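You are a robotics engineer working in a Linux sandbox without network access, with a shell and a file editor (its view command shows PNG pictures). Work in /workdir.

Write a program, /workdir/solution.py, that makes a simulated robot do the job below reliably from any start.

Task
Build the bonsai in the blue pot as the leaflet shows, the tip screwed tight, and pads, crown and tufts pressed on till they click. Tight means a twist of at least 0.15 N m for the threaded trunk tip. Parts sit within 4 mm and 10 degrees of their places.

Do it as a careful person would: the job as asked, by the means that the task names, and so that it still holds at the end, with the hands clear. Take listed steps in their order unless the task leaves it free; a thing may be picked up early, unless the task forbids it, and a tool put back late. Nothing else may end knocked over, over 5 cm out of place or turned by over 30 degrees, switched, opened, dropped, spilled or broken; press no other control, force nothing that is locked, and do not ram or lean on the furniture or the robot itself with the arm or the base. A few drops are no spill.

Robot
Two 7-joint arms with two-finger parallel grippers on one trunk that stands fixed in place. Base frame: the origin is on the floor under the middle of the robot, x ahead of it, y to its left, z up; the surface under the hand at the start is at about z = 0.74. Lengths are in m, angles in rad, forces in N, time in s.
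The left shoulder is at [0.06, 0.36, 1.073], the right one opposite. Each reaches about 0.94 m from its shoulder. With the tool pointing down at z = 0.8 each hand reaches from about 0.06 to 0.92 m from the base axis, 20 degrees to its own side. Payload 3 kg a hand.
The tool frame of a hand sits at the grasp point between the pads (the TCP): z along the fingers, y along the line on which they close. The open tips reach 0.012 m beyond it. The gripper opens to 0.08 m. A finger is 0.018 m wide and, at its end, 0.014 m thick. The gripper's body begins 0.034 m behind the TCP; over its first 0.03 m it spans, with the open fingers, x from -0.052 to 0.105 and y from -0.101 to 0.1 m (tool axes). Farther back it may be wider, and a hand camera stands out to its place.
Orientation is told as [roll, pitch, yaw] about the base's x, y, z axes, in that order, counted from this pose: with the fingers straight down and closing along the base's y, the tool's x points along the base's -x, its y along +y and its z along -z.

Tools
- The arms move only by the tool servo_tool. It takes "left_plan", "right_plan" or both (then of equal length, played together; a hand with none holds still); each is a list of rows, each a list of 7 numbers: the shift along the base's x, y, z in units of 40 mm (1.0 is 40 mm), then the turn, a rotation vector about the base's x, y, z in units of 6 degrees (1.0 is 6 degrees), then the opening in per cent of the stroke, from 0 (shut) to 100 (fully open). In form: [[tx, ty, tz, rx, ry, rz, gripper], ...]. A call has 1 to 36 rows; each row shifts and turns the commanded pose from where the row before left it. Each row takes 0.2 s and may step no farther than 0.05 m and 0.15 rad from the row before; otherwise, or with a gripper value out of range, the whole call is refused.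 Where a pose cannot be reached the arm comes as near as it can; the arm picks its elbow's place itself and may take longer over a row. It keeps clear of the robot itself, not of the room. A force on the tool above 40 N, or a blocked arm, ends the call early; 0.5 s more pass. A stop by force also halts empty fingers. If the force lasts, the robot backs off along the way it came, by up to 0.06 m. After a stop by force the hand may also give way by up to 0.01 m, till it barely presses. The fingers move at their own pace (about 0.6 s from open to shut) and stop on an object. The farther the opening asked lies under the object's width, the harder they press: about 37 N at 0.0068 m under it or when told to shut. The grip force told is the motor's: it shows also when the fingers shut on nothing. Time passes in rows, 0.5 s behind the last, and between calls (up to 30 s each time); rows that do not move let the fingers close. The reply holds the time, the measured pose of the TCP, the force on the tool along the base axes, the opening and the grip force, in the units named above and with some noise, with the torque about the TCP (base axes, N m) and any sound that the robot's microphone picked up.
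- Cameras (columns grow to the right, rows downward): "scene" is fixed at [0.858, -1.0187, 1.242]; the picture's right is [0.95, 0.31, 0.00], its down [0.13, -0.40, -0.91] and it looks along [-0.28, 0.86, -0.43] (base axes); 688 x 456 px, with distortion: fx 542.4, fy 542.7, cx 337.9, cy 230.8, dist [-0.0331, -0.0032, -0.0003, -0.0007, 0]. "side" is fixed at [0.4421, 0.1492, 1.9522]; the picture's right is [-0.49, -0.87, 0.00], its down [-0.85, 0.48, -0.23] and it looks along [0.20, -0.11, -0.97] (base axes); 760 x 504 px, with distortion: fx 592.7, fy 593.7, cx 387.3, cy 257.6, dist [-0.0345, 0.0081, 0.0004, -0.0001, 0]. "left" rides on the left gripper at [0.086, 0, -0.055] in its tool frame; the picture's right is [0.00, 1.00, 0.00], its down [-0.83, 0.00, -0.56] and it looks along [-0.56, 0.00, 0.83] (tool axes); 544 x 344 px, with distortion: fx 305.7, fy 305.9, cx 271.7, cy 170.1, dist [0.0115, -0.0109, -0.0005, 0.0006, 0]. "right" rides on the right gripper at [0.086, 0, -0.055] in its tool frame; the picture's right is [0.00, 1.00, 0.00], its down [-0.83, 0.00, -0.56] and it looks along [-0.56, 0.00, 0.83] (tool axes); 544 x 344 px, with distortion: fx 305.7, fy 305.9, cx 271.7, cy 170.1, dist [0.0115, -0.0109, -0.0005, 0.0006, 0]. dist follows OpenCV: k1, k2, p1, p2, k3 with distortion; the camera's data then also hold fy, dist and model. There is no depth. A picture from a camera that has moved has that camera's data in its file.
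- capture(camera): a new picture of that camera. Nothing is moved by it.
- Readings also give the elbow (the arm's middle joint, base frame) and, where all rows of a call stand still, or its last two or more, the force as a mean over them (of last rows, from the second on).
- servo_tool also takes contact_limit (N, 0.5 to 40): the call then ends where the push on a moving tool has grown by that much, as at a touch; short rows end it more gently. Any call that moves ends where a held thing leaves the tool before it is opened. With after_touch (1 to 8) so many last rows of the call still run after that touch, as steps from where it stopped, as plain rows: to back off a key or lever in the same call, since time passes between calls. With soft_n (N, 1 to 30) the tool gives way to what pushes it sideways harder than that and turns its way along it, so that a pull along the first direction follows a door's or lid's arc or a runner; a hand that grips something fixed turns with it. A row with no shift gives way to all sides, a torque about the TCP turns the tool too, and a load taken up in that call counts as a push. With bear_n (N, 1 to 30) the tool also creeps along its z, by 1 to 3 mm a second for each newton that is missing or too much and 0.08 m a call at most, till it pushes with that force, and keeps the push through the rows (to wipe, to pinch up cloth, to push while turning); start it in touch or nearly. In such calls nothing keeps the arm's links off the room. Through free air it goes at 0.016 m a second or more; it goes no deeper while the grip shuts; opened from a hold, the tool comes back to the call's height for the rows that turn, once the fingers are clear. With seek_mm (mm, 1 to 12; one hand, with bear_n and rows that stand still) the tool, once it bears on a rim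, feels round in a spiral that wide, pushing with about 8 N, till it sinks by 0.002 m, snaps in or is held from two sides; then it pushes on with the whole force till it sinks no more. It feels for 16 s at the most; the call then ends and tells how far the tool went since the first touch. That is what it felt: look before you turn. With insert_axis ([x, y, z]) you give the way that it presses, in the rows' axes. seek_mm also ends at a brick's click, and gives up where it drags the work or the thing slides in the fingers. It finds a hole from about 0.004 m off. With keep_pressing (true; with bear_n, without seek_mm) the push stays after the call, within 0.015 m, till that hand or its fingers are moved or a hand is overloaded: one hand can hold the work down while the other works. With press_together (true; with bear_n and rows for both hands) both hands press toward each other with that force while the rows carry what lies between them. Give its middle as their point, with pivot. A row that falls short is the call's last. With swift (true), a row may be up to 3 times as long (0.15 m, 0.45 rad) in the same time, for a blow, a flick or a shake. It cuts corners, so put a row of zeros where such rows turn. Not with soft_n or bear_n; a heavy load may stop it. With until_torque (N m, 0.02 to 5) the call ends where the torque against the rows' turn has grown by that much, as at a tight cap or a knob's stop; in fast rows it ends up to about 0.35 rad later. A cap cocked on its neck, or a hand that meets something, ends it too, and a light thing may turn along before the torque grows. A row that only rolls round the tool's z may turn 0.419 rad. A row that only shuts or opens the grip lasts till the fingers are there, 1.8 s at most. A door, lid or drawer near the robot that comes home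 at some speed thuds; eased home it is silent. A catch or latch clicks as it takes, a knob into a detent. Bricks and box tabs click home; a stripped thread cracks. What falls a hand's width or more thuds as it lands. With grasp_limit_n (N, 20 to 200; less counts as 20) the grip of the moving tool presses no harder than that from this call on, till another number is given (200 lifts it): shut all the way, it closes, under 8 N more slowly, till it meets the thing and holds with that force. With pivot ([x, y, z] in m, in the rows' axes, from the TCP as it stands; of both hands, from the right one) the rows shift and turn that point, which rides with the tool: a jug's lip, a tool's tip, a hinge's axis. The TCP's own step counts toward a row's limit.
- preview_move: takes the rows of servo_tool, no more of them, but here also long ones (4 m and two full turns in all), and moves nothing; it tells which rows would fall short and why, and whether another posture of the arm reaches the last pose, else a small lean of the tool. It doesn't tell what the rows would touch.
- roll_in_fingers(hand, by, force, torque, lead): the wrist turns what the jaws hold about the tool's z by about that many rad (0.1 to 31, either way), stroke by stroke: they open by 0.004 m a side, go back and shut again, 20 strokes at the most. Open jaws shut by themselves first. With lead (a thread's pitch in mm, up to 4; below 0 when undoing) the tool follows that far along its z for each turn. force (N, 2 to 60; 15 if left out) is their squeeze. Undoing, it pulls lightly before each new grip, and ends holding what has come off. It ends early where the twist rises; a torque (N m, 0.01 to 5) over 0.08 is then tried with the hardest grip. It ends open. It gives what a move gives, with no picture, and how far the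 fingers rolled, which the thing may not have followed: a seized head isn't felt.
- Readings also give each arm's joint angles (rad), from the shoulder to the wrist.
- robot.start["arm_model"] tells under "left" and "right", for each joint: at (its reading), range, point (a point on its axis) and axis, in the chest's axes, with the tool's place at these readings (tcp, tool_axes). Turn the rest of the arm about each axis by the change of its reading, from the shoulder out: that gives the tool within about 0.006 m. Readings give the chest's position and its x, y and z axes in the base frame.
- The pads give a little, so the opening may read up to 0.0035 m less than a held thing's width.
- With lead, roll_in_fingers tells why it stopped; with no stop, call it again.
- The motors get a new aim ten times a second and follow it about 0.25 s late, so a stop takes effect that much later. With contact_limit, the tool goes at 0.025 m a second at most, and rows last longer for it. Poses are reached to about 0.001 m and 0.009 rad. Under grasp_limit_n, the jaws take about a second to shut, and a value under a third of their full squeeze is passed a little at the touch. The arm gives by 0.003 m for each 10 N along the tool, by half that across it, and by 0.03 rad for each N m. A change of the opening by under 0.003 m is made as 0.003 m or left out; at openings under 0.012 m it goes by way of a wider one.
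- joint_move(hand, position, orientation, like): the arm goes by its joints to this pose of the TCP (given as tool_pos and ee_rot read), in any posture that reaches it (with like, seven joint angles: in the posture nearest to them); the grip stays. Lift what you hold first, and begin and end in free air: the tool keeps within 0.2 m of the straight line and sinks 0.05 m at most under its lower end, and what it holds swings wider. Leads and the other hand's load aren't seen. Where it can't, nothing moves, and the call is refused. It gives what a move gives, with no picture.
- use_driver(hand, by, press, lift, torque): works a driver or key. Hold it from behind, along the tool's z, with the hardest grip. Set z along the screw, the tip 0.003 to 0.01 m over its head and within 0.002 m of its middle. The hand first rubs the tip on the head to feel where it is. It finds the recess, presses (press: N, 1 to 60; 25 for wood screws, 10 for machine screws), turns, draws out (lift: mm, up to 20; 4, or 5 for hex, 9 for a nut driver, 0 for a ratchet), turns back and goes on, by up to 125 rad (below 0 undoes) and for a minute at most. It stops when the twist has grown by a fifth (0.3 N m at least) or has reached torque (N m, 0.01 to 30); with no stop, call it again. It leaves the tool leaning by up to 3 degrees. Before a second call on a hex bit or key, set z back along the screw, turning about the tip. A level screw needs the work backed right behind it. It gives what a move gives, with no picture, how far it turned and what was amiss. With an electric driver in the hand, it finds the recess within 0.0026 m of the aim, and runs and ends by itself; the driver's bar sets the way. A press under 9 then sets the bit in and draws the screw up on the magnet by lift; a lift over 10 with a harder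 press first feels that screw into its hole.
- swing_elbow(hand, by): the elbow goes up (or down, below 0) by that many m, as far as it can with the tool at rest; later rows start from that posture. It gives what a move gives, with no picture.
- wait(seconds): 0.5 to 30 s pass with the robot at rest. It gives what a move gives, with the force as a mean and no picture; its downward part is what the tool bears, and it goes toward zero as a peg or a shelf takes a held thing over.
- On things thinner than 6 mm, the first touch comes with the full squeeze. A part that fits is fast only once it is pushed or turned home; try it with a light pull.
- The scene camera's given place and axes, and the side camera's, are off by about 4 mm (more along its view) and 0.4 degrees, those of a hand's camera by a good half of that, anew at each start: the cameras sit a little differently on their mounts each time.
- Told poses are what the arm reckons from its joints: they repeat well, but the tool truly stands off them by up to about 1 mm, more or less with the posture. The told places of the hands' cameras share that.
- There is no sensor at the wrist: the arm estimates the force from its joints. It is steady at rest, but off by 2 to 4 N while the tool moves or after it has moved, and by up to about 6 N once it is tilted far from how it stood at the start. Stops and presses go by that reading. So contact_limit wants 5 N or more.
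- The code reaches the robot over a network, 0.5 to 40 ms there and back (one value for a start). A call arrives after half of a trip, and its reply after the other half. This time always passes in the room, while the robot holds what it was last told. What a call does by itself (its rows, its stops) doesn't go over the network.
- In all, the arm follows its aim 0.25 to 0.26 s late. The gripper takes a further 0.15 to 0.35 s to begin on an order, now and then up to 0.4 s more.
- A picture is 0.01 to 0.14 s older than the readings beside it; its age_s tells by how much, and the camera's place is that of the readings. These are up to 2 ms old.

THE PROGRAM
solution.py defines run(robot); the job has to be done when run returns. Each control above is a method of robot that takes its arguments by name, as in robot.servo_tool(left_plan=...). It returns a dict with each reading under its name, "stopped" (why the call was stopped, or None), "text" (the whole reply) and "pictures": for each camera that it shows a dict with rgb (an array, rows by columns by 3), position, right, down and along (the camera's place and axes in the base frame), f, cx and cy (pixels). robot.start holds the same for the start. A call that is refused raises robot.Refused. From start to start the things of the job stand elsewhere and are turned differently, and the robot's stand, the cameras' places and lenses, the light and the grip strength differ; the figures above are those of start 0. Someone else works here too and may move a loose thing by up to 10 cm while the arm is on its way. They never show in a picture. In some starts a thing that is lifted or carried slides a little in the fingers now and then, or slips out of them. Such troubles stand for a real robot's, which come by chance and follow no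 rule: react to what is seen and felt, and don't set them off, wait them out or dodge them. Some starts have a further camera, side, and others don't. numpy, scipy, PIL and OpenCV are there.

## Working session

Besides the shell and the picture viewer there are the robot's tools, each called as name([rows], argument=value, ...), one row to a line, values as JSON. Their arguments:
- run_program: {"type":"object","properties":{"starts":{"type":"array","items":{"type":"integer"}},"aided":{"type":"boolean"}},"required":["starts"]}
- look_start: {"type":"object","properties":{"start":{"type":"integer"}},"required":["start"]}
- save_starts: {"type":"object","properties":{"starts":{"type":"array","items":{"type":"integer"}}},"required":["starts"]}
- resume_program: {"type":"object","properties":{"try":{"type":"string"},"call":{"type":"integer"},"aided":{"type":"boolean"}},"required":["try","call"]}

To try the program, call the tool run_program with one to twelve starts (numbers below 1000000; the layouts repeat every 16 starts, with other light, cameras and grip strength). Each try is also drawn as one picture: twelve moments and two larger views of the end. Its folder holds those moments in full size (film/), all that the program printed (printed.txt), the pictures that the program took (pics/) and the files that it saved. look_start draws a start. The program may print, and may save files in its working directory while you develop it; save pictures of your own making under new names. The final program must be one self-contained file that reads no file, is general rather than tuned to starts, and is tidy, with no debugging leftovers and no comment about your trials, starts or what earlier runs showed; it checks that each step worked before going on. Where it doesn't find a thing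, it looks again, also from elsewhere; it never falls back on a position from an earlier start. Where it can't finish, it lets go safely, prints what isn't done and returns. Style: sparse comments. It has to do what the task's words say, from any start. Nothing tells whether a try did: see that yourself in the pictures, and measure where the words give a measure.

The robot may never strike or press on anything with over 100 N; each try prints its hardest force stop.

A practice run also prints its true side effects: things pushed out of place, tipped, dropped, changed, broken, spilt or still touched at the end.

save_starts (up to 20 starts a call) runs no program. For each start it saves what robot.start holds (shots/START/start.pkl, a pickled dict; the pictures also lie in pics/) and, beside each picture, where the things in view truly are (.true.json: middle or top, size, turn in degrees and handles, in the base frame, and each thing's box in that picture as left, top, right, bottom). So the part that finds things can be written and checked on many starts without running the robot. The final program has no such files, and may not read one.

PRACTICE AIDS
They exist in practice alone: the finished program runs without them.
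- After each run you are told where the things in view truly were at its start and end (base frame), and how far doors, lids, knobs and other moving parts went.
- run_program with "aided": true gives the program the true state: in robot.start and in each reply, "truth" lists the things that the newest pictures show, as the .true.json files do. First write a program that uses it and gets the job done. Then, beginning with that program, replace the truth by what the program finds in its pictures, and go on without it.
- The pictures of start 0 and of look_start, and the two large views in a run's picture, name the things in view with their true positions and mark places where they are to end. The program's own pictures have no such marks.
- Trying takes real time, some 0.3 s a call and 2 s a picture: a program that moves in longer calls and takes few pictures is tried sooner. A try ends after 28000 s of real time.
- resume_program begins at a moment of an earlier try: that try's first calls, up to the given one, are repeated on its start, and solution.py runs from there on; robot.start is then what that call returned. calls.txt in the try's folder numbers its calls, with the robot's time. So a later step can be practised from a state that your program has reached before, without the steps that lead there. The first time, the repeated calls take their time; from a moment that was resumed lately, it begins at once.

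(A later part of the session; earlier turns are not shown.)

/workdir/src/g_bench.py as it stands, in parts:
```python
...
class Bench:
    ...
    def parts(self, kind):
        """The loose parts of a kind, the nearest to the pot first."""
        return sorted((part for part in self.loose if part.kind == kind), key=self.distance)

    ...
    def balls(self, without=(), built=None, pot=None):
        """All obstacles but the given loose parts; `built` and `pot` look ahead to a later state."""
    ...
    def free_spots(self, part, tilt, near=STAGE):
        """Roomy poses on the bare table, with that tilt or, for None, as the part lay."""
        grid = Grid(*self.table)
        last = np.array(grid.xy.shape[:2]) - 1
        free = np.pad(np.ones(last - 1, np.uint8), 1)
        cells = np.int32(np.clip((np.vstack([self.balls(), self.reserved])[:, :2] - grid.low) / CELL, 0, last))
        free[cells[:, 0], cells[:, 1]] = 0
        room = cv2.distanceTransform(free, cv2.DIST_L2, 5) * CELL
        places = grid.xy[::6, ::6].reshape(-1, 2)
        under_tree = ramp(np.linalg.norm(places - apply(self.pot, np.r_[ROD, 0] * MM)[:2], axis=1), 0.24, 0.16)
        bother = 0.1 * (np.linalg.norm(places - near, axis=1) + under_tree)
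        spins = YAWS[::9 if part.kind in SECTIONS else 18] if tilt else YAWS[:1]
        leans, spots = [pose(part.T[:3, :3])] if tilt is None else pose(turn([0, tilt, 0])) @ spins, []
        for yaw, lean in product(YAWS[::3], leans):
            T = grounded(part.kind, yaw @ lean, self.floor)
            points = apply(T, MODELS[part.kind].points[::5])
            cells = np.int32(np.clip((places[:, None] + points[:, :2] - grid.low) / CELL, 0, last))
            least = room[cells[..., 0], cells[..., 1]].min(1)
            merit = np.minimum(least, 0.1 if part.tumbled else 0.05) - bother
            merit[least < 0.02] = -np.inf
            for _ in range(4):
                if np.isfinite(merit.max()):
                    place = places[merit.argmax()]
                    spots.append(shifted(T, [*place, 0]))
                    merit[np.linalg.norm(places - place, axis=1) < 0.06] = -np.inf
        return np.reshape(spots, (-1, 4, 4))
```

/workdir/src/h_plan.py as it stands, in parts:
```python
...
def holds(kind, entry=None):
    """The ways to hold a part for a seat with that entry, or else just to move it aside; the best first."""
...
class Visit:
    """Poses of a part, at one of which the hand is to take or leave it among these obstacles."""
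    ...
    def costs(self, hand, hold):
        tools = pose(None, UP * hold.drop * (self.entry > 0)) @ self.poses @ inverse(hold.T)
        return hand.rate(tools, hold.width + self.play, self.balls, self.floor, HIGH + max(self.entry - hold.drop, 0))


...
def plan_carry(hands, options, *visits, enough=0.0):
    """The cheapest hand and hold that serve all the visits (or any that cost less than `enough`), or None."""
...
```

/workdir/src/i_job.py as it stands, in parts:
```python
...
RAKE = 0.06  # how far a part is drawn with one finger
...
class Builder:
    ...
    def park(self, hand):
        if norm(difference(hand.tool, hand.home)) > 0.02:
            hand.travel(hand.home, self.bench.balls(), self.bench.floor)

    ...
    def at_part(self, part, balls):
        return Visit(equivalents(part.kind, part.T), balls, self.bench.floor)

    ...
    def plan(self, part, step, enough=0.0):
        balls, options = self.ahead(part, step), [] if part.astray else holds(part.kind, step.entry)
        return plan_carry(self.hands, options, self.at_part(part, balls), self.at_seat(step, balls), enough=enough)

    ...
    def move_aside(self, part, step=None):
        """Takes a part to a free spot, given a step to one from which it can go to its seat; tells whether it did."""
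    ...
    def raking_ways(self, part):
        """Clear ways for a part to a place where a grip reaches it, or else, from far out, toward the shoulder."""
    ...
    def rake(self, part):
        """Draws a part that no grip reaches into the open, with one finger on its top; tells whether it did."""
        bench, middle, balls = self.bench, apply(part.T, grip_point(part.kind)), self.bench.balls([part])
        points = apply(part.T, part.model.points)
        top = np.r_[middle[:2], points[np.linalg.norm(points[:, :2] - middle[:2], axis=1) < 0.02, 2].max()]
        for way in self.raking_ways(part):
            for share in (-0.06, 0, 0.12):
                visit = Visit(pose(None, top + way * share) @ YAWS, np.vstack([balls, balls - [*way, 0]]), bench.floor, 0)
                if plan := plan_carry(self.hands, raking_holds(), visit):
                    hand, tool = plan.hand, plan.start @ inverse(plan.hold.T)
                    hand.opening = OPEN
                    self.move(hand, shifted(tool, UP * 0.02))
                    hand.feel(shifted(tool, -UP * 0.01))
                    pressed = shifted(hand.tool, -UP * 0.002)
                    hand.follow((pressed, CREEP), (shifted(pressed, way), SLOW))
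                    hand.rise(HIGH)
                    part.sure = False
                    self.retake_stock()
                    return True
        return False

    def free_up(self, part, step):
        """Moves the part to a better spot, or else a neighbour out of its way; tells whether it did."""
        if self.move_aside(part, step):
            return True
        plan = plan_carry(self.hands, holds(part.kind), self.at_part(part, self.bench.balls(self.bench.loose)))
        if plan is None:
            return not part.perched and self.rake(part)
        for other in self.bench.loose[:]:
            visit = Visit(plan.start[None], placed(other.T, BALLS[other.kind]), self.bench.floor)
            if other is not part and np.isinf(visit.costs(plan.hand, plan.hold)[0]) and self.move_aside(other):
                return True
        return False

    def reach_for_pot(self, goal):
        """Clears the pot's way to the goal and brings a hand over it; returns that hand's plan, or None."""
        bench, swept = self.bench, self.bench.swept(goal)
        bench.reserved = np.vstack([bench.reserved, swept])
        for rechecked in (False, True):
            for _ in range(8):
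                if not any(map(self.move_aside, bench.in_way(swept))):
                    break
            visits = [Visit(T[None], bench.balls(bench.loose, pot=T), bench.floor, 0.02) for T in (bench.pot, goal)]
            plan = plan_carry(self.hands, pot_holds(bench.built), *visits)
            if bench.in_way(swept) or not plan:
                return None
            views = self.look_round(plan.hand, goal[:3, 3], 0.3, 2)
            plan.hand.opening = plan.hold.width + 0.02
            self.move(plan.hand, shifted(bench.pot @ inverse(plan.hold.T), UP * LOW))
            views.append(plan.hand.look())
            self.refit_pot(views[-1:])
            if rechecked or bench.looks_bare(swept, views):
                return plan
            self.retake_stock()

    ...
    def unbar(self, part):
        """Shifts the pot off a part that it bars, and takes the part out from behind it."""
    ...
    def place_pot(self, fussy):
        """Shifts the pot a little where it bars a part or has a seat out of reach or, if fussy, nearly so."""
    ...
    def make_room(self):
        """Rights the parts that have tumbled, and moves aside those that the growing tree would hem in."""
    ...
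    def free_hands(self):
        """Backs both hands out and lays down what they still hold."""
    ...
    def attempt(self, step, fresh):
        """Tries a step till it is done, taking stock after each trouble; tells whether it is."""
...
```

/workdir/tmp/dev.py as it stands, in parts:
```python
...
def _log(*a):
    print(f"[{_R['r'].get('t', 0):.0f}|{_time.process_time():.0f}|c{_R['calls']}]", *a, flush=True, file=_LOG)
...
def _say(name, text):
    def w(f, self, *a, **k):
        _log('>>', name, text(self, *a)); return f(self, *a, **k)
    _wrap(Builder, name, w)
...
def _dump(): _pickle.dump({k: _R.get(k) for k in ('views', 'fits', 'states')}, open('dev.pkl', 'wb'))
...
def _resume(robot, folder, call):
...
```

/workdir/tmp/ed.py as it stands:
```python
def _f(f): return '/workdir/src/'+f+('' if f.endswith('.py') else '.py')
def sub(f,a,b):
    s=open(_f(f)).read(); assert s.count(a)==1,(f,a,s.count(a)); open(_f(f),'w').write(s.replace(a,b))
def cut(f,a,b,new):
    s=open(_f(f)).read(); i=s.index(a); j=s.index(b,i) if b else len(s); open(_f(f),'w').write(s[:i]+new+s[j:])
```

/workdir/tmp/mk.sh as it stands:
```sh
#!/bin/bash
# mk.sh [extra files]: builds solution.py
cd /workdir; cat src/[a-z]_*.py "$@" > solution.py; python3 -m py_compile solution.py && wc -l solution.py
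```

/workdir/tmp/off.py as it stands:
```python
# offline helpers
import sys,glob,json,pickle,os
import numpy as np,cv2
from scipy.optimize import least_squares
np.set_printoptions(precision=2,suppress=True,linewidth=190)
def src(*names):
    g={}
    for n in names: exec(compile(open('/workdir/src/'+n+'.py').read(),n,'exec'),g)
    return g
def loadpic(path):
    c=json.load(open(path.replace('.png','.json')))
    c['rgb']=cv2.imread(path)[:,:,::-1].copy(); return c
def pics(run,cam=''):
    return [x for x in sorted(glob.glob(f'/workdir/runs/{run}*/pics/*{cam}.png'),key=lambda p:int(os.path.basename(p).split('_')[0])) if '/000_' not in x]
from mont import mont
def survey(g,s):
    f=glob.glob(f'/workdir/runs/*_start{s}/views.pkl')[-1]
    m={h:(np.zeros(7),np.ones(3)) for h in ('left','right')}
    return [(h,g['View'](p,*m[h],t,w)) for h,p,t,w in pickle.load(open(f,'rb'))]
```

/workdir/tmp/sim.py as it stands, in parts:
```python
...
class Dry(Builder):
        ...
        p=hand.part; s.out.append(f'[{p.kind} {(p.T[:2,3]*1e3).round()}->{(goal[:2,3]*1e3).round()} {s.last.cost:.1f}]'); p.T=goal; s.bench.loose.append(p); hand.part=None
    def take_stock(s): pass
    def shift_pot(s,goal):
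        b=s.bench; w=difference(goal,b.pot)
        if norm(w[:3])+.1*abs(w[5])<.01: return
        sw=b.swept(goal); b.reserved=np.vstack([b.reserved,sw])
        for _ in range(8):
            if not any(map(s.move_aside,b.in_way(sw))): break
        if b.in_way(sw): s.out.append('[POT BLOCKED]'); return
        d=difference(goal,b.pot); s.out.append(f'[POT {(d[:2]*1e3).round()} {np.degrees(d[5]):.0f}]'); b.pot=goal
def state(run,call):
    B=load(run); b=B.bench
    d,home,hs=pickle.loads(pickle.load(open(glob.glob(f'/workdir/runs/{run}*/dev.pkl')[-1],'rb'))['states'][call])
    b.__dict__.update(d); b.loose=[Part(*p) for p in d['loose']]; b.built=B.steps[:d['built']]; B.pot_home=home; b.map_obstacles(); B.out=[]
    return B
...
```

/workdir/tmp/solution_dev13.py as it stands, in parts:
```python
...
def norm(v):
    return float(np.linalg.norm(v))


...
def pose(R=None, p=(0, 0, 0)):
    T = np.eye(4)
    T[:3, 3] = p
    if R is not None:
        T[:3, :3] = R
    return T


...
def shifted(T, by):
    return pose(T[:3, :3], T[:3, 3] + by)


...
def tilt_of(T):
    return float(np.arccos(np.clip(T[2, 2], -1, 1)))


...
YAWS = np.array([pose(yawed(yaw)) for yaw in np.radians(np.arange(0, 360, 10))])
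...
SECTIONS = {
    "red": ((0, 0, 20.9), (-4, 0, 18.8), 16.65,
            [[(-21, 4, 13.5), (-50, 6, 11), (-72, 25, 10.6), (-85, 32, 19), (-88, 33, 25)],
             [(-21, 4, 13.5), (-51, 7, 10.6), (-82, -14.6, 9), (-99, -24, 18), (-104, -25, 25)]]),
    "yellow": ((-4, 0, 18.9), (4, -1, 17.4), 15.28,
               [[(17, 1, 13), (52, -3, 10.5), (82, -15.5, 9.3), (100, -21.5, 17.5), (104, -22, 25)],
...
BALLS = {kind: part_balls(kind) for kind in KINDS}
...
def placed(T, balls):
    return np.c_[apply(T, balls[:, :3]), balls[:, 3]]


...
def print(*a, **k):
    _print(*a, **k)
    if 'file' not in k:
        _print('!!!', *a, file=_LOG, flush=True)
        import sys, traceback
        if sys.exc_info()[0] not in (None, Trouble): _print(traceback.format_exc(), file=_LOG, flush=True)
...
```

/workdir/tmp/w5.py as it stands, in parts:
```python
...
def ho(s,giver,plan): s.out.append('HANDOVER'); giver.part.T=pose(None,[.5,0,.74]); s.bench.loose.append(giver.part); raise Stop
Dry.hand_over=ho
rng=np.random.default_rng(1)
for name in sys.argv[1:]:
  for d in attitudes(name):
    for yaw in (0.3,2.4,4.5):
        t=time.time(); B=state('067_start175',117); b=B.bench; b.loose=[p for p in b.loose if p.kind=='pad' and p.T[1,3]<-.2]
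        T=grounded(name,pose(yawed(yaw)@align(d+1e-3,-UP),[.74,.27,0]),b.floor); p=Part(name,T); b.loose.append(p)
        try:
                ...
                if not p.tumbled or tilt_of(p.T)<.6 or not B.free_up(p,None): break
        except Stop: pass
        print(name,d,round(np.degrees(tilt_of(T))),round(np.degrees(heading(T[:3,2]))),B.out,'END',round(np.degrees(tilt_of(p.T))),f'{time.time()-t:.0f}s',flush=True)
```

```bash
cd /workdir/tmp; python3 - <<'E'
from ed import *
cut('g_bench','''            merit = np.minimum(least, 0.1 if part.tumbled else 0.05) - bother''','''        return np.reshape(spots''','''            least[least < 0.02] = -np.inf
            for plenty in (0.1, 0.05) * 3 if part.tumbled else (0.05,) * 4:
                merit = np.minimum(least, plenty) - bother
                if np.isfinite(merit.max()):
                    place = places[merit.argmax()]
                    spots.append(shifted(T, [*place, 0]))
                    least[np.linalg.norm(places - place, axis=1) < 0.06] = -np.inf
''')
s=open('sim.py').read()
s=s.replace("    def take_stock(s): pass\n","""    def take_stock(s): pass
    def hand_over(s,giver,plan): s.out.append('HANDOVER'); plan.hand.part=giver.part; plan.hand.hold=plan.hold.T; giver.part=None
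    def rake(s,part):
        class Stop(Exception): pass
        def mv(hand,goal): raise Stop
        s.move=mv; ways=[]; rw=s.raking_ways
        def rw2(p):
            for w in rw(p): ways.append(w); yield w
        s.raking_ways=rw2
        try: Builder.rake(s,part); s.out.append(f'NORAKE{len(ways)}'); return False
        except Stop: s.out.append(f'RAKE {ways[-1].round(3)}'); part.T=shifted(part.T,ways[-1]); return True
        finally: del s.move, s.raking_ways
""")
open('sim.py','w').write(s)
s=open('w5.py').read()
s=s.replace("Dry.hand_over=ho\n","").replace("for yaw in (0.3,2.4,4.5):","for yaw in (rng.uniform(0,6.28),):").replace("b.loose=[p for p in b.loose if p.kind=='pad' and p.T[1,3]<-.2]","b.loose=[p for p in b.loose if p.kind not in SECTIONS and p.T[1,3]<.1]").replace("[.74,.27,0]","xy").replace("        T=grounded","        xy=[[.73,.3,0],[.47,.1,0],[.5,.52,0],[.86,.05,0]][rng.integers(4)]\n        T=grounded").replace("print(name,d,","print(name,xy,").replace("except Stop: pass","except Trouble as e: B.out.append(str(e))")
open('w5.py','w').write(s)
E
cat > w4.py <<'E'
from sim import *
np.set_printoptions(precision=3,suppress=True,linewidth=200)
t=time.time()
B=state('067_start175',117); b=B.bench; p=b.parts('white')[0]
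B.unbar(p); print(B.out,time.time()-t,p.T); B.make_room()
print(B.out,time.time()-t,p.T)
E
(timeout 100 python3 w4.py; timeout 150 python3 w5.py orange blue) > w4.txt 2>&1 & timeout 240 python3 w5.py white red yellow; wait; cat w4.txt
```

```text
white [0.86, 0.05, 0] 96 -68 ['RAKE [-0.06  0.02  0.  ]', 'NORAKE0'] END 96 28s
white [0.86, 0.05, 0] 86 -39 ['RAKE [-0.05 -0.04  0.  ]', '[white [813.  12.]->[420.  57.] 3.5]', 'HANDOVER', '[white [420.  57.]->[ 870. -483.] 2.5]'] END 0 47s
white [0.73, 0.3, 0] 170 -7 ['HANDOVER', '[white [730. 300.]->[ 765. -198.] 2.9]'] END 0 1s
white [0.47, 0.1, 0] 134 -107 ['HANDOVER', '[white [470. 100.]->[ 765. -198.] 3.2]'] END 0 1s
white [0.47, 0.1, 0] 105 -51 ['HANDOVER', '[white [470. 100.]->[ 765. -198.] 3.1]'] END 0 17s
red [0.47, 0.1, 0] 97 -86 ['HANDOVER', '[red [470. 100.]->[ 525. -333.] 3.2]'] END 0 29s
red [0.86, 0.05, 0] 174 -4 ['RAKE [-0.06  0.02  0.  ]', 'RAKE [-0.06 -0.01  0.  ]', 'HANDOVER', '[red [745.  62.]->[ 525. -333.] 3.9]'] END 0 20s
red [0.86, 0.05, 0] 96 111 ['RAKE [-0.04  0.05  0.  ]', 'HANDOVER', '[red [822.  97.]->[ 435. -243.] 3.1]'] END 0 19s
red [0.47, 0.1, 0] 103 107 ['[red [470. 100.]->[735. 267.] 2.1]'] END 0 1s
yellow [0.86, 0.05, 0] 93 14 ['HANDOVER', '[yellow [860.  50.]->[ 780. -513.] 3.5]'] END 0 10s
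yellow [0.86, 0.05, 0] 174 1 ['RAKE [-0.06  0.02  0.  ]', 'RAKE [-0.06  0.02  0.  ]', 'HANDOVER', '[yellow [748.  93.]->[ 780. -513.] 3.8]'] END 0 17s
yellow [0.73, 0.3, 0] 100 -109 ['[yellow [730. 300.]->[ 510. -168.] 2.5]'] END 0 1s
yellow [0.5, 0.52, 0] 110 -96 ['[yellow [500. 520.]->[420.  -3.] 2.1]'] END 0 1s
['[tuft [523.  40.]->[435.  72.] 0.3]', '[small rock [545. 115.]->[420.  -3.] 0.1]', '[POT [-80.   0.] 0]', '[white [739.   1.]->[ 435. -168.] 3.5]'] 38.36806774139404 [[-0.892 -0.379  0.245  0.435]
 [-0.287  0.057 -0.956 -0.168]
 [ 0.348 -0.924 -0.159  0.763]
 [ 0.     0.     0.     1.   ]]
['[tuft [523.  40.]->[435.  72.] 0.3]', '[small rock [545. 115.]->[420.  -3.] 0.1]', '[POT [-80.   0.] 0]', '[white [739.   1.]->[ 435. -168.] 3.5]', 'HANDOVER', '[white [ 435. -168.]->[ 495. -273.] 3.3]'] 57.85414385795593 [[ 1.     0.     0.     0.495]
 [ 0.     1.     0.    -0.273]
 [ 0.     0.     1.     0.741]
 [ 0.     0.     0.     1.   ]]
orange [0.86, 0.05, 0] 92 -102 ['RAKE [-0.06  0.02  0.  ]', 'NORAKE0'] END 92 26s
orange [0.86, 0.05, 0] 48 108 ['RAKE [-0.01  0.06  0.  ]', '[orange [851. 109.]->[ 450. -183.] 2.4]'] END 0 10s
orange [0.73, 0.3, 0] 170 150 ['HANDOVER', '[orange [730. 300.]->[ 645. -483.] 2.9]'] END 0 1s
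orange [0.47, 0.1, 0] 94 61 ['HANDOVER', '[orange [470. 100.]->[ 870. -498.] 2.9]'] END 0 8s
orange [0.47, 0.1, 0] 141 -163 ['HANDOVER', '[orange [470. 100.]->[ 645. -483.] 3.9]'] END 0 1s
orange [0.47, 0.1, 0] 46 124 ['[orange [470. 100.]->[420.  -3.] 1.9]'] END 0 1s
orange [0.86, 0.05, 0] 101 179 ['[orange [860.  50.]->[435. 102.] 3.8]'] END 29 4s
blue [0.86, 0.05, 0] 92 31 ['RAKE [-0.04  0.05  0.  ]', '[blue [822.  97.]->[750. 252.] 4.2]', '[blue [750. 252.]->[420.  27.] 2.1]'] END 0 25s
blue [0.47, 0.1, 0] 100 107 ['[blue [470. 100.]->[420.  -3.] 2.8]'] END 0 1s
blue [0.86, 0.05, 0] 172 24 ['RAKE [-0.04  0.05  0.  ]', 'HANDOVER', '[blue [822.  97.]->[ 510. -288.] 3.4]'] END 0 7s
blue [0.86, 0.05, 0] 103 84 ['[blue [860.  50.]->[ 435. -168.] 4.3]', '[blue [ 435. -168.]->[ 915. -453.] 2.1]'] END 0 12s
```

```bash
cd /workdir/tmp; python3 - <<'E'
from ed import *
cut('i_job','''        plan = plan_carry(self.hands, holds(part.kind), self.at_part(part, self.bench.balls(self.bench.loose)))
        if plan is None:''','''    def reach_for_pot(''','''        bench, others = self.bench, [other for other in self.bench.loose if other is not part]
        plan = plan_carry(self.hands, holds(part.kind), self.at_part(part, bench.balls(bench.loose)))
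        if plan is None:
            near = [other for other in others if norm(other.T[:2, 3] - part.T[:2, 3]) < 2 * RAKE]
            return not part.perched and (self.rake(part) or any(map(self.move_aside, near)))
        for other in others:
            visit = Visit(plan.start[None], placed(other.T, BALLS[other.kind]), bench.floor)
            if np.isinf(visit.costs(plan.hand, plan.hold)[0]) and self.move_aside(other):
                return True
        return False

''')
sub('i_job','''                visit = Visit(pose(None, top + way * share) @ YAWS, np.vstack([balls, balls - [*way, 0]]), bench.floor, 0)
''','''                visit = Visit(pose(None, top + way * share) @ YAWS, passed, bench.floor, 0)
''')
sub('i_job','''        for way in self.raking_ways(part):
''','''        for way in self.raking_ways(part):
            passed = np.vstack([balls, balls - [*way, 0]])
''')
E
cat > x2.py <<'E'
def run(robot):
    a=robot.start['t']<400
    B=_resume(robot,*(('067_start175',117) if a else ('067_start183',486))); b=B.bench
    for h in B.hands: h.aim=h.tool
    try:
        if a:
            B.place_pot(True); B.make_room(); 
            _log('loose',[(p.kind,p.T[:3,3]*1e3,round(np.degrees(tilt_of(p.T)))) for p in b.loose if p.kind=='white'])
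            B.attempt(B.steps[0],True)
        else: B.attempt(B.steps[4],True)
        B.free_hands()
        for h in B.hands: B.park(h)
    finally: _dump()
E
cat >> dev.py <<'E'
_say('rake', lambda s, p: (p.kind, p.T[:2, 3] * 1e3))
_say('turn_round', lambda s, p: (p.kind, p.T[:2, 3] * 1e3))
E
cd ..; bash tmp/mk.sh tmp/dev.py tmp/x2.py; awk 'length>120' src/*.py
```

```text
2739 solution.py
```

resume_program(try="067_start175", call=117)

```text
start 175: the program ran to its end; ended at 665 s after 225 calls; force stops 0; side effects: none; picture: runs/068_start175/film.png
truly, at the start (base frame, m): glazed pot middle [0.645, 0.02, 0.839], turned -90.0 degrees; large rock middle [0.466, -0.048, 0.76], turned -95.0 degrees; medium rock middle [0.478, -0.109, 0.755], turned 139.0 degrees; small rock middle [0.545, 0.113, 0.753], turned -102.0 degrees; thickest trunk section middle [0.475, 0.285, 0.767], turned -152.0 degrees; thick trunk section middle [0.615, 0.377, 0.764], turned -106.0 degrees; medium trunk section middle [0.451, 0.161, 0.76], turned -83.0 degrees; thin trunk section middle [0.891, 0.11, 0.759], turned -69.0 degrees; thinnest trunk section middle [0.63, 0.2, 0.768], turned -25.0 degrees; blossom tuft middle [0.521, 0.039, 0.75], turned -14.0 degrees; blossom tuft middle [0.551, -0.211, 0.75], turned -55.0 degrees; foliage pad middle [0.778, -0.3, 0.75], turned -176.0 degrees; foliage pad middle [0.638, -0.218, 0.75], turned -175.0 degrees; foliage pad middle [0.596, -0.308, 0.75], turned -149.0 degrees; foliage pad middle [0.778, 0.073, 0.75], turned 83.0 degrees; foliage pad middle [0.553, -0.455, 0.75], turned -149.0 degrees
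truly, at the end (base frame, m): glazed pot middle [0.645, 0.02, 0.839], turned -90.0 degrees; large rock middle [0.61, -0.045, 0.797], turned -11.0 degrees; medium rock middle [0.478, -0.109, 0.755], turned 139.0 degrees; small rock middle [0.419, -0.001, 0.753], turned 48.0 degrees; thickest trunk section middle [0.475, 0.285, 0.767], turned -152.0 degrees; thick trunk section middle [0.615, 0.377, 0.764], turned -106.0 degrees; medium trunk section middle [0.451, 0.161, 0.76], turned -83.0 degrees; thin trunk section middle [0.474, -0.268, 0.759], turned -12.0 degrees; thinnest trunk section middle [0.63, 0.2, 0.768], turned -25.0 degrees; blossom tuft middle [0.433, 0.071, 0.75], turned 56.0 degrees; blossom tuft middle [0.551, -0.211, 0.75], turned -55.0 degrees; foliage pad middle [0.778, -0.3, 0.75], turned -176.0 degrees; foliage pad middle [0.638, -0.218, 0.75], turned -175.0 degrees; foliage pad middle [0.596, -0.308, 0.75], turned -149.0 degrees; foliage pad middle [0.735, 0.268, 0.75], turned 33.0 degrees; foliage pad middle [0.553, -0.455, 0.75], turned -149.0 degrees
```

resume_program(try="067_start183", call=486)

```text
start 183: the program ran to its end; ended at 1027 s after 70 calls; force stops 0; side effects: none; picture: runs/069_start183/film.png
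truly, at the start (base frame, m): glazed pot middle [0.591, 0.015, 0.839], turned -89.0 degrees; large rock middle [0.396, 0.103, 0.76], turned -67.0 degrees; medium rock middle [0.449, 0.036, 0.755], turned -103.0 degrees; small rock middle [0.444, -0.059, 0.753], turned -47.0 degrees; thickest trunk section middle [0.446, 0.329, 0.768], turned -176.0 degrees; thick trunk section middle [0.419, 0.521, 0.759], turned 131.0 degrees; medium trunk section middle [0.415, 0.209, 0.767], turned -94.0 degrees; thin trunk section middle [0.678, 0.39, 0.759], turned 104.0 degrees; thinnest trunk section middle [0.539, 0.241, 0.768], turned 7.0 degrees; blossom tuft middle [0.385, -0.054, 0.75], turned -159.0 degrees; blossom tuft middle [0.754, 0.062, 0.75], turned 133.0 degrees; foliage pad middle [0.382, 0.023, 0.75], turned -76.0 degrees; foliage pad middle [0.411, -0.137, 0.75], turned -92.0 degrees; foliage pad middle [0.585, -0.2, 0.75], turned 57.0 degrees; foliage pad middle [0.748, -0.184, 0.75], turned 63.0 degrees; foliage pad middle [0.395, -0.392, 0.75], turned -96.0 degrees
truly, at the end (base frame, m): glazed pot middle [0.59, 0.015, 0.839], turned -88.0 degrees; large rock middle [0.556, -0.052, 0.797], turned 28.0 degrees; medium rock middle [0.619, -0.059, 0.792], turned 94.0 degrees; small rock middle [0.552, 0.086, 0.79], turned -110.0 degrees; thickest trunk section middle [0.446, 0.329, 0.768], turned -176.0 degrees; thick trunk section middle [0.419, 0.521, 0.759], turned 131.0 degrees; medium trunk section middle [0.415, 0.209, 0.767], turned -94.0 degrees; thin trunk section middle [0.678, 0.39, 0.759], turned 104.0 degrees; thinnest trunk section middle [0.539, 0.241, 0.768], turned 7.0 degrees; blossom tuft middle [0.551, -0.01, 0.796], turned -169.0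 degrees; blossom tuft middle [0.549, 0.05, 0.796], turned -58.0 degrees; foliage pad middle [0.382, 0.023, 0.75], turned -76.0 degrees; foliage pad middle [0.411, -0.137, 0.75], turned -92.0 degrees; foliage pad middle [0.585, -0.2, 0.75], turned 57.0 degrees; foliage pad middle [0.748, -0.184, 0.75], turned 63.0 degrees; foliage pad middle [0.395, -0.392, 0.75], turned -96.0 degrees
```

```bash
cd /workdir; for r in 068_start175 069_start183; do echo == $r; cut -c1-210 runs/$r/log.txt | grep -v "held \[\|pot \[[0-9]*[],]\|built \[\|elbow\|lowered\|loose 1\|loose 2\|part \[\| pot \[[0-9.]* " ; done
```

```text
== 068_start175
[214|18|c117] >> shift_pot [-80.   0.   0.]mm [0. 0. 0.]deg
[214|18|c117] >> move_aside ('tuft', array([522.5,  40. ]))
[214|18|c117] plan tuft left cost 0.26 lean -0 w 28 at [0. 0. 5.] drop 0 from [522.5  40.  754.5] z[0.0, 0.0, -1.0] h-10.0 to [435.   72.5 754.5] z[0.0, 0.0, -1.0] h60.0
[252|19|c128]   took tuft w 0.0257 grip 39.0
[261|19|c132] >> move_aside ('small rock', array([545.2, 114.7]))
[261|19|c132] plan small rock left cost 0.06 lean -0 w 22 at [0.  0.  2.5] drop 0 from [545.2 114.7 756. ] z[0.0, 0.0, -1.0] h-179.6 to [420.   -2.5 756. ] z[0.0, 0.0, -1.0] h-30.0
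[277|20|c144]   took small rock w 0.0199 grip 39.5
[308|21|c157] looks_bare True [5, 6, 7]
[321|21|c164]    gripped [8] [ 0.7 -1.1 -0.1]mm [ 0.  -0.1  0. ]deg share 0.93 n809 last 0.93 n809
[324|21|c167] >> move_aside ('white', array([738.5,   1. ]))
[324|25|c167] >> turn_round ('white', array([738.5,   1. ]))
[324|43|c167] plan white left cost 3.58 lean -0 w 26 at [0.  1.2 7. ] drop 0 from [747.9  10.6 761.5] z[-0.11, -0.12, -0.99] h134.5 to [ 438.6 -180.5  766.3] z[-0.05, 0.15, -0.99] h14.5
[361|43|c179]   took white w 0.0257 grip 39.0
[412|56|c213] >> shift_pot [81.3  2.2  0.2]mm [-0.2  0.1  0.3]deg
[435|57|c216]     travel left [0.1 0.3 0.1]mm [ 0.   0.2 -0.1]deg ik [1.49, 0.48, -0.92, 2.22, -0.08, 0.13, -2.34] real [0.56, 0.3, -0.02, 2.13, -1.05, 0.34, -1.65]
[447|57|c222] looks_bare True [24, 25, 26]
[462|57|c231]    gripped [27] [ 0.1 -0.5 -0.1]mm [ 0. -0.  0.]deg share 0.95 n809 last 0.95 n809
[465|58|c234] >> make_room 
[465|58|c234] >> move_aside ('white', array([ 434.2, -166. ]))
[465|67|c234] plan white left cost 3.25 lean -137 w 10 at [34.9 -2.2 -2.6] drop 0 from [ 470.3 -165.7  754.2] z[0.03, 0.0, -1.0] h-160.8 to [ 470.3 -165.7  754.2] z[0.03, 0.0, -1.0] h-160.8
[489|68|c244]   took white w 0.0094 grip 38.6
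[489|68|c244] hand_over left giver [581.3  -3.4 958.7] z[0.39, -0.75, -0.54] h-166.3 taker [547.3 -12.7 950.7] z[0.39, 0.75, -0.54] h7.7
[519|69|c258]   handed w 0.03 F [[-0.2, 0.7, 0.0], [-1.8, 2.6, 3.5]]
[566|84|c292] >> move_aside ('pad', array([775.,  75.]))
[566|87|c292] plan pad left cost 1.05 lean -15 w 52 at [0.  0.  7.5] drop 0 from [776.2  76.5 756.8] z[-0.17, -0.2, -0.97] h-130.0 to [736.9 267.5 756.8] z[-0.26, 0.0, -0.97] h180.0
[602|87|c305]   took pad w 0.0484 grip 39.0
[612|90|c310] loose [('white', array([ 494.1, -272.5,  740.9]), 1)]
[612|90|c310] == 0 large rock
[612|98|c310] plan large rock left cost 0.59 lean -8 w 36 at [0.  0.  7.5] drop 0 from [463.8 -47.6 766.9] z[-0.1, 0.1, -0.99] h134.5 to [611.2 -44.9 803.7] z[-0.11, -0.08, -0.99] h-142.1
[640|98|c325]   took large rock w 0.0339 grip 38.8
[654|98|c336] >> confirm 
== 069_start183
[895|1|c486] == 4 tuft
[895|1|c486] >> move_aside ('tuft', array([817.5, 115. ]))
[895|3|c486] >> rake ('tuft', array([817.5, 115. ]))
[980|16|c528] inspect tuft [778.8  74.5 740.8] z[0.0, 0.0, 1.0] h0.0 True True 15
[980|17|c528] plan tuft left cost 1.57 lean -8 w 28 at [0.  0.  7.5] drop 0 from [779.6  75.2 757.2] z[-0.11, -0.09, -0.99] h-140.0 to [547.1  50.1 803.1] z[0.12, 0.08, -0.99] h33.3
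[997|17|c542]   took tuft w 0.0259 grip 32.7
[1013|19|c552]     left stopped: stopped in row 3 (left hand): it sank and bears again, or is held from two sides; the commanded pose is now the measured one | heard snap F [1.6, -0.7, 0.6] w 0.0259 z 0.8031 [(
[1015|19|c552]   pressed 19 seek 6 off [-0.   0.6 -1. ]mm [0.1 0.  0.2]deg F [1.6, -0.7, 0.6] w 0.0259
```

```bash
cd /workdir; cp -r src src_bak15; bash tmp/mk.sh; cp solution.py tmp/clean15.py; python3 -m pyflakes solution.py 2>/dev/null | head; grep -n "open(\|pickle\|truth\|_log" solution.py; awk 'length>120' solution.py | wc -l; sed -n '/def plan_aside/,/def reach_for_pot/p' solution.py
```

```text
2561 solution.py
0
    def plan_aside(self, part, pickup):
        """A plan to stand the part on a free spot, or None, and the visit to such spots."""
        for tilt in part.rests:
            spots = Visit(self.bench.free_spots(part, tilt), pickup.balls, pickup.floor, PLAY_TO_LEAVE)
            if plan := len(spots.poses) and plan_carry(self.hands, holds(part.kind), pickup, spots):
                break
        return plan or None, spots

    def turn_round(self, part):
        """Lays a tumbled section where it can be stood up from; tells whether there is a way to."""
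        bench, kind, pickup = self.bench, part.kind, self.at_part(part, self.bench.balls([part]))
        spots = Visit(bench.free_spots(part, None), pickup.balls, bench.floor)
        plan = kind in SECTIONS and len(spots.poses) and plan_carry(self.hands, holds(kind), pickup, spots)
        if not plan:
            return False
        spots.poses = spots.poses[np.isfinite(spots.costs(plan.hand, plan.hold))]
        onward = self.plan_aside(part, spots)[0] or (plan_handover(self.hands, kind, spots) or [None])[0]
        if onward and self.take(part, plan):
            self.set_down(plan.hand, onward.start)
            self.retake_stock()
        return bool(onward)

    def move_aside(self, part, step=None):
        """Takes a part to a free spot, given a step to one from which it can go to its seat; tells whether it did."""
        bench, kind, balls = self.bench, part.kind, self.bench.balls([part])
        upside_down = part.tumbled and tilt_of(part.T) > 2.3
        plan, spots = (None, None) if upside_down else self.plan_aside(part, self.at_part(part, balls))
        if not plan and part.tumbled:
            return self.turn_over(part) or self.turn_round(part)
        if plan and step and not part.astray:
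            served = spots.poses[np.isfinite(spots.costs(plan.hand, plan.hold))]
            later = self.ahead(part, step)
            starts = Visit(np.vstack([equivalents(kind, T)[:36:9] for T in served]), later, bench.floor)
            onward = plan_carry(self.hands, holds(kind, step.entry), starts, self.at_seat(step, later))
            if onward:
                spots.poses = equivalents(kind, onward.start)
                plan = plan_carry(self.hands, holds(kind), self.at_part(part, balls), spots) or plan
            elif norm(plan.goal[:2, 3] - part.T[:2, 3]) < 0.12:
                return False
        if plan and self.take(part, plan):
            self.set_down(plan.hand, plan.goal)
            if kind in SECTIONS or not part.sure or tilt_of(plan.goal) > 0.1:
                self.retake_stock()
        return bool(plan)

    def raking_ways(self, part):
        """Clear ways for a part to a place where a grip reaches it, or else, from far out, toward the shoulder."""
        bench, fixed = self.bench, self.bench.balls(self.bench.loose)
        shoulder, balls = self.hands[int(part.T[1, 3] < 0)].chain.point[1], bench.balls([part])
        inward, body = unit((shoulder - part.T[:3, 3]) * [1, 1, 0]) * RAKE, placed(part.T, BALLS[part.kind])
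        least = min(ball_gap([body], balls)[0] - 0.002, 0.003)
        for way in (yawed(angle) @ inward for angle in np.radians([0, 30, -30, 60, -60, 90, -90, 135, -135, 180])):
            end = Part(part.kind, shifted(part.T, way))
            clear = ball_gap([body + [*way * t, 0] for t in (0.25, 0.5, 0.75, 1)], balls).min() > least
            if clear and bench.on_table(end.T[:2, 3]) and plan_carry(
                    self.hands, holds(part.kind), self.at_part(end, fixed), enough=FEASIBLE):
                yield way
        if norm(shoulder - part.T[:3, 3]) > self.hands[0].chain.span + 0.19:
            yield inward

    def rake(self, part):
        """Draws a part that no grip reaches into the open, with one finger on its top; tells whether it did."""
        bench, middle, balls = self.bench, apply(part.T, grip_point(part.kind)), self.bench.balls([part])
        points = apply(part.T, part.model.points)
        top = np.r_[middle[:2], points[np.linalg.norm(points[:, :2] - middle[:2], axis=1) < 0.02, 2].max()]
        for way in self.raking_ways(part):
            passed = np.vstack([balls, balls - [*way, 0]])
            for share in (-0.06, 0, 0.12):
                visit = Visit(pose(None, top + way * share) @ YAWS, passed, bench.floor, 0)
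                if plan := plan_carry(self.hands, raking_holds(), visit):
                    hand, tool = plan.hand, plan.start @ inverse(plan.hold.T)
                    hand.opening = OPEN
                    self.move(hand, shifted(tool, UP * 0.02))
                    hand.feel(shifted(tool, -UP * 0.01))
                    pressed = shifted(hand.tool, -UP * 0.002)
                    hand.follow((pressed, CREEP), (shifted(pressed, way), SLOW))
                    hand.rise(HIGH)
                    part.sure = False
                    self.retake_stock()
                    return True
        return False

    def free_up(self, part, step):
        """Moves the part to a better spot, or else a neighbour out of its way; tells whether it did."""
        if self.move_aside(part, step):
            return True
        bench, others = self.bench, [other for other in self.bench.loose if other is not part]
        plan = plan_carry(self.hands, holds(part.kind), self.at_part(part, bench.balls(bench.loose)))
        if plan is None:
            near = [other for other in others if norm(other.T[:2, 3] - part.T[:2, 3]) < 2 * RAKE]
            return not part.perched and (self.rake(part) or any(map(self.move_aside, near)))
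        for other in others:
            visit = Visit(plan.start[None], placed(other.T, BALLS[other.kind]), bench.floor)
            if np.isinf(visit.costs(plan.hand, plan.hold)[0]) and self.move_aside(other):
                return True
        return False

    def reach_for_pot(self, goal):
```

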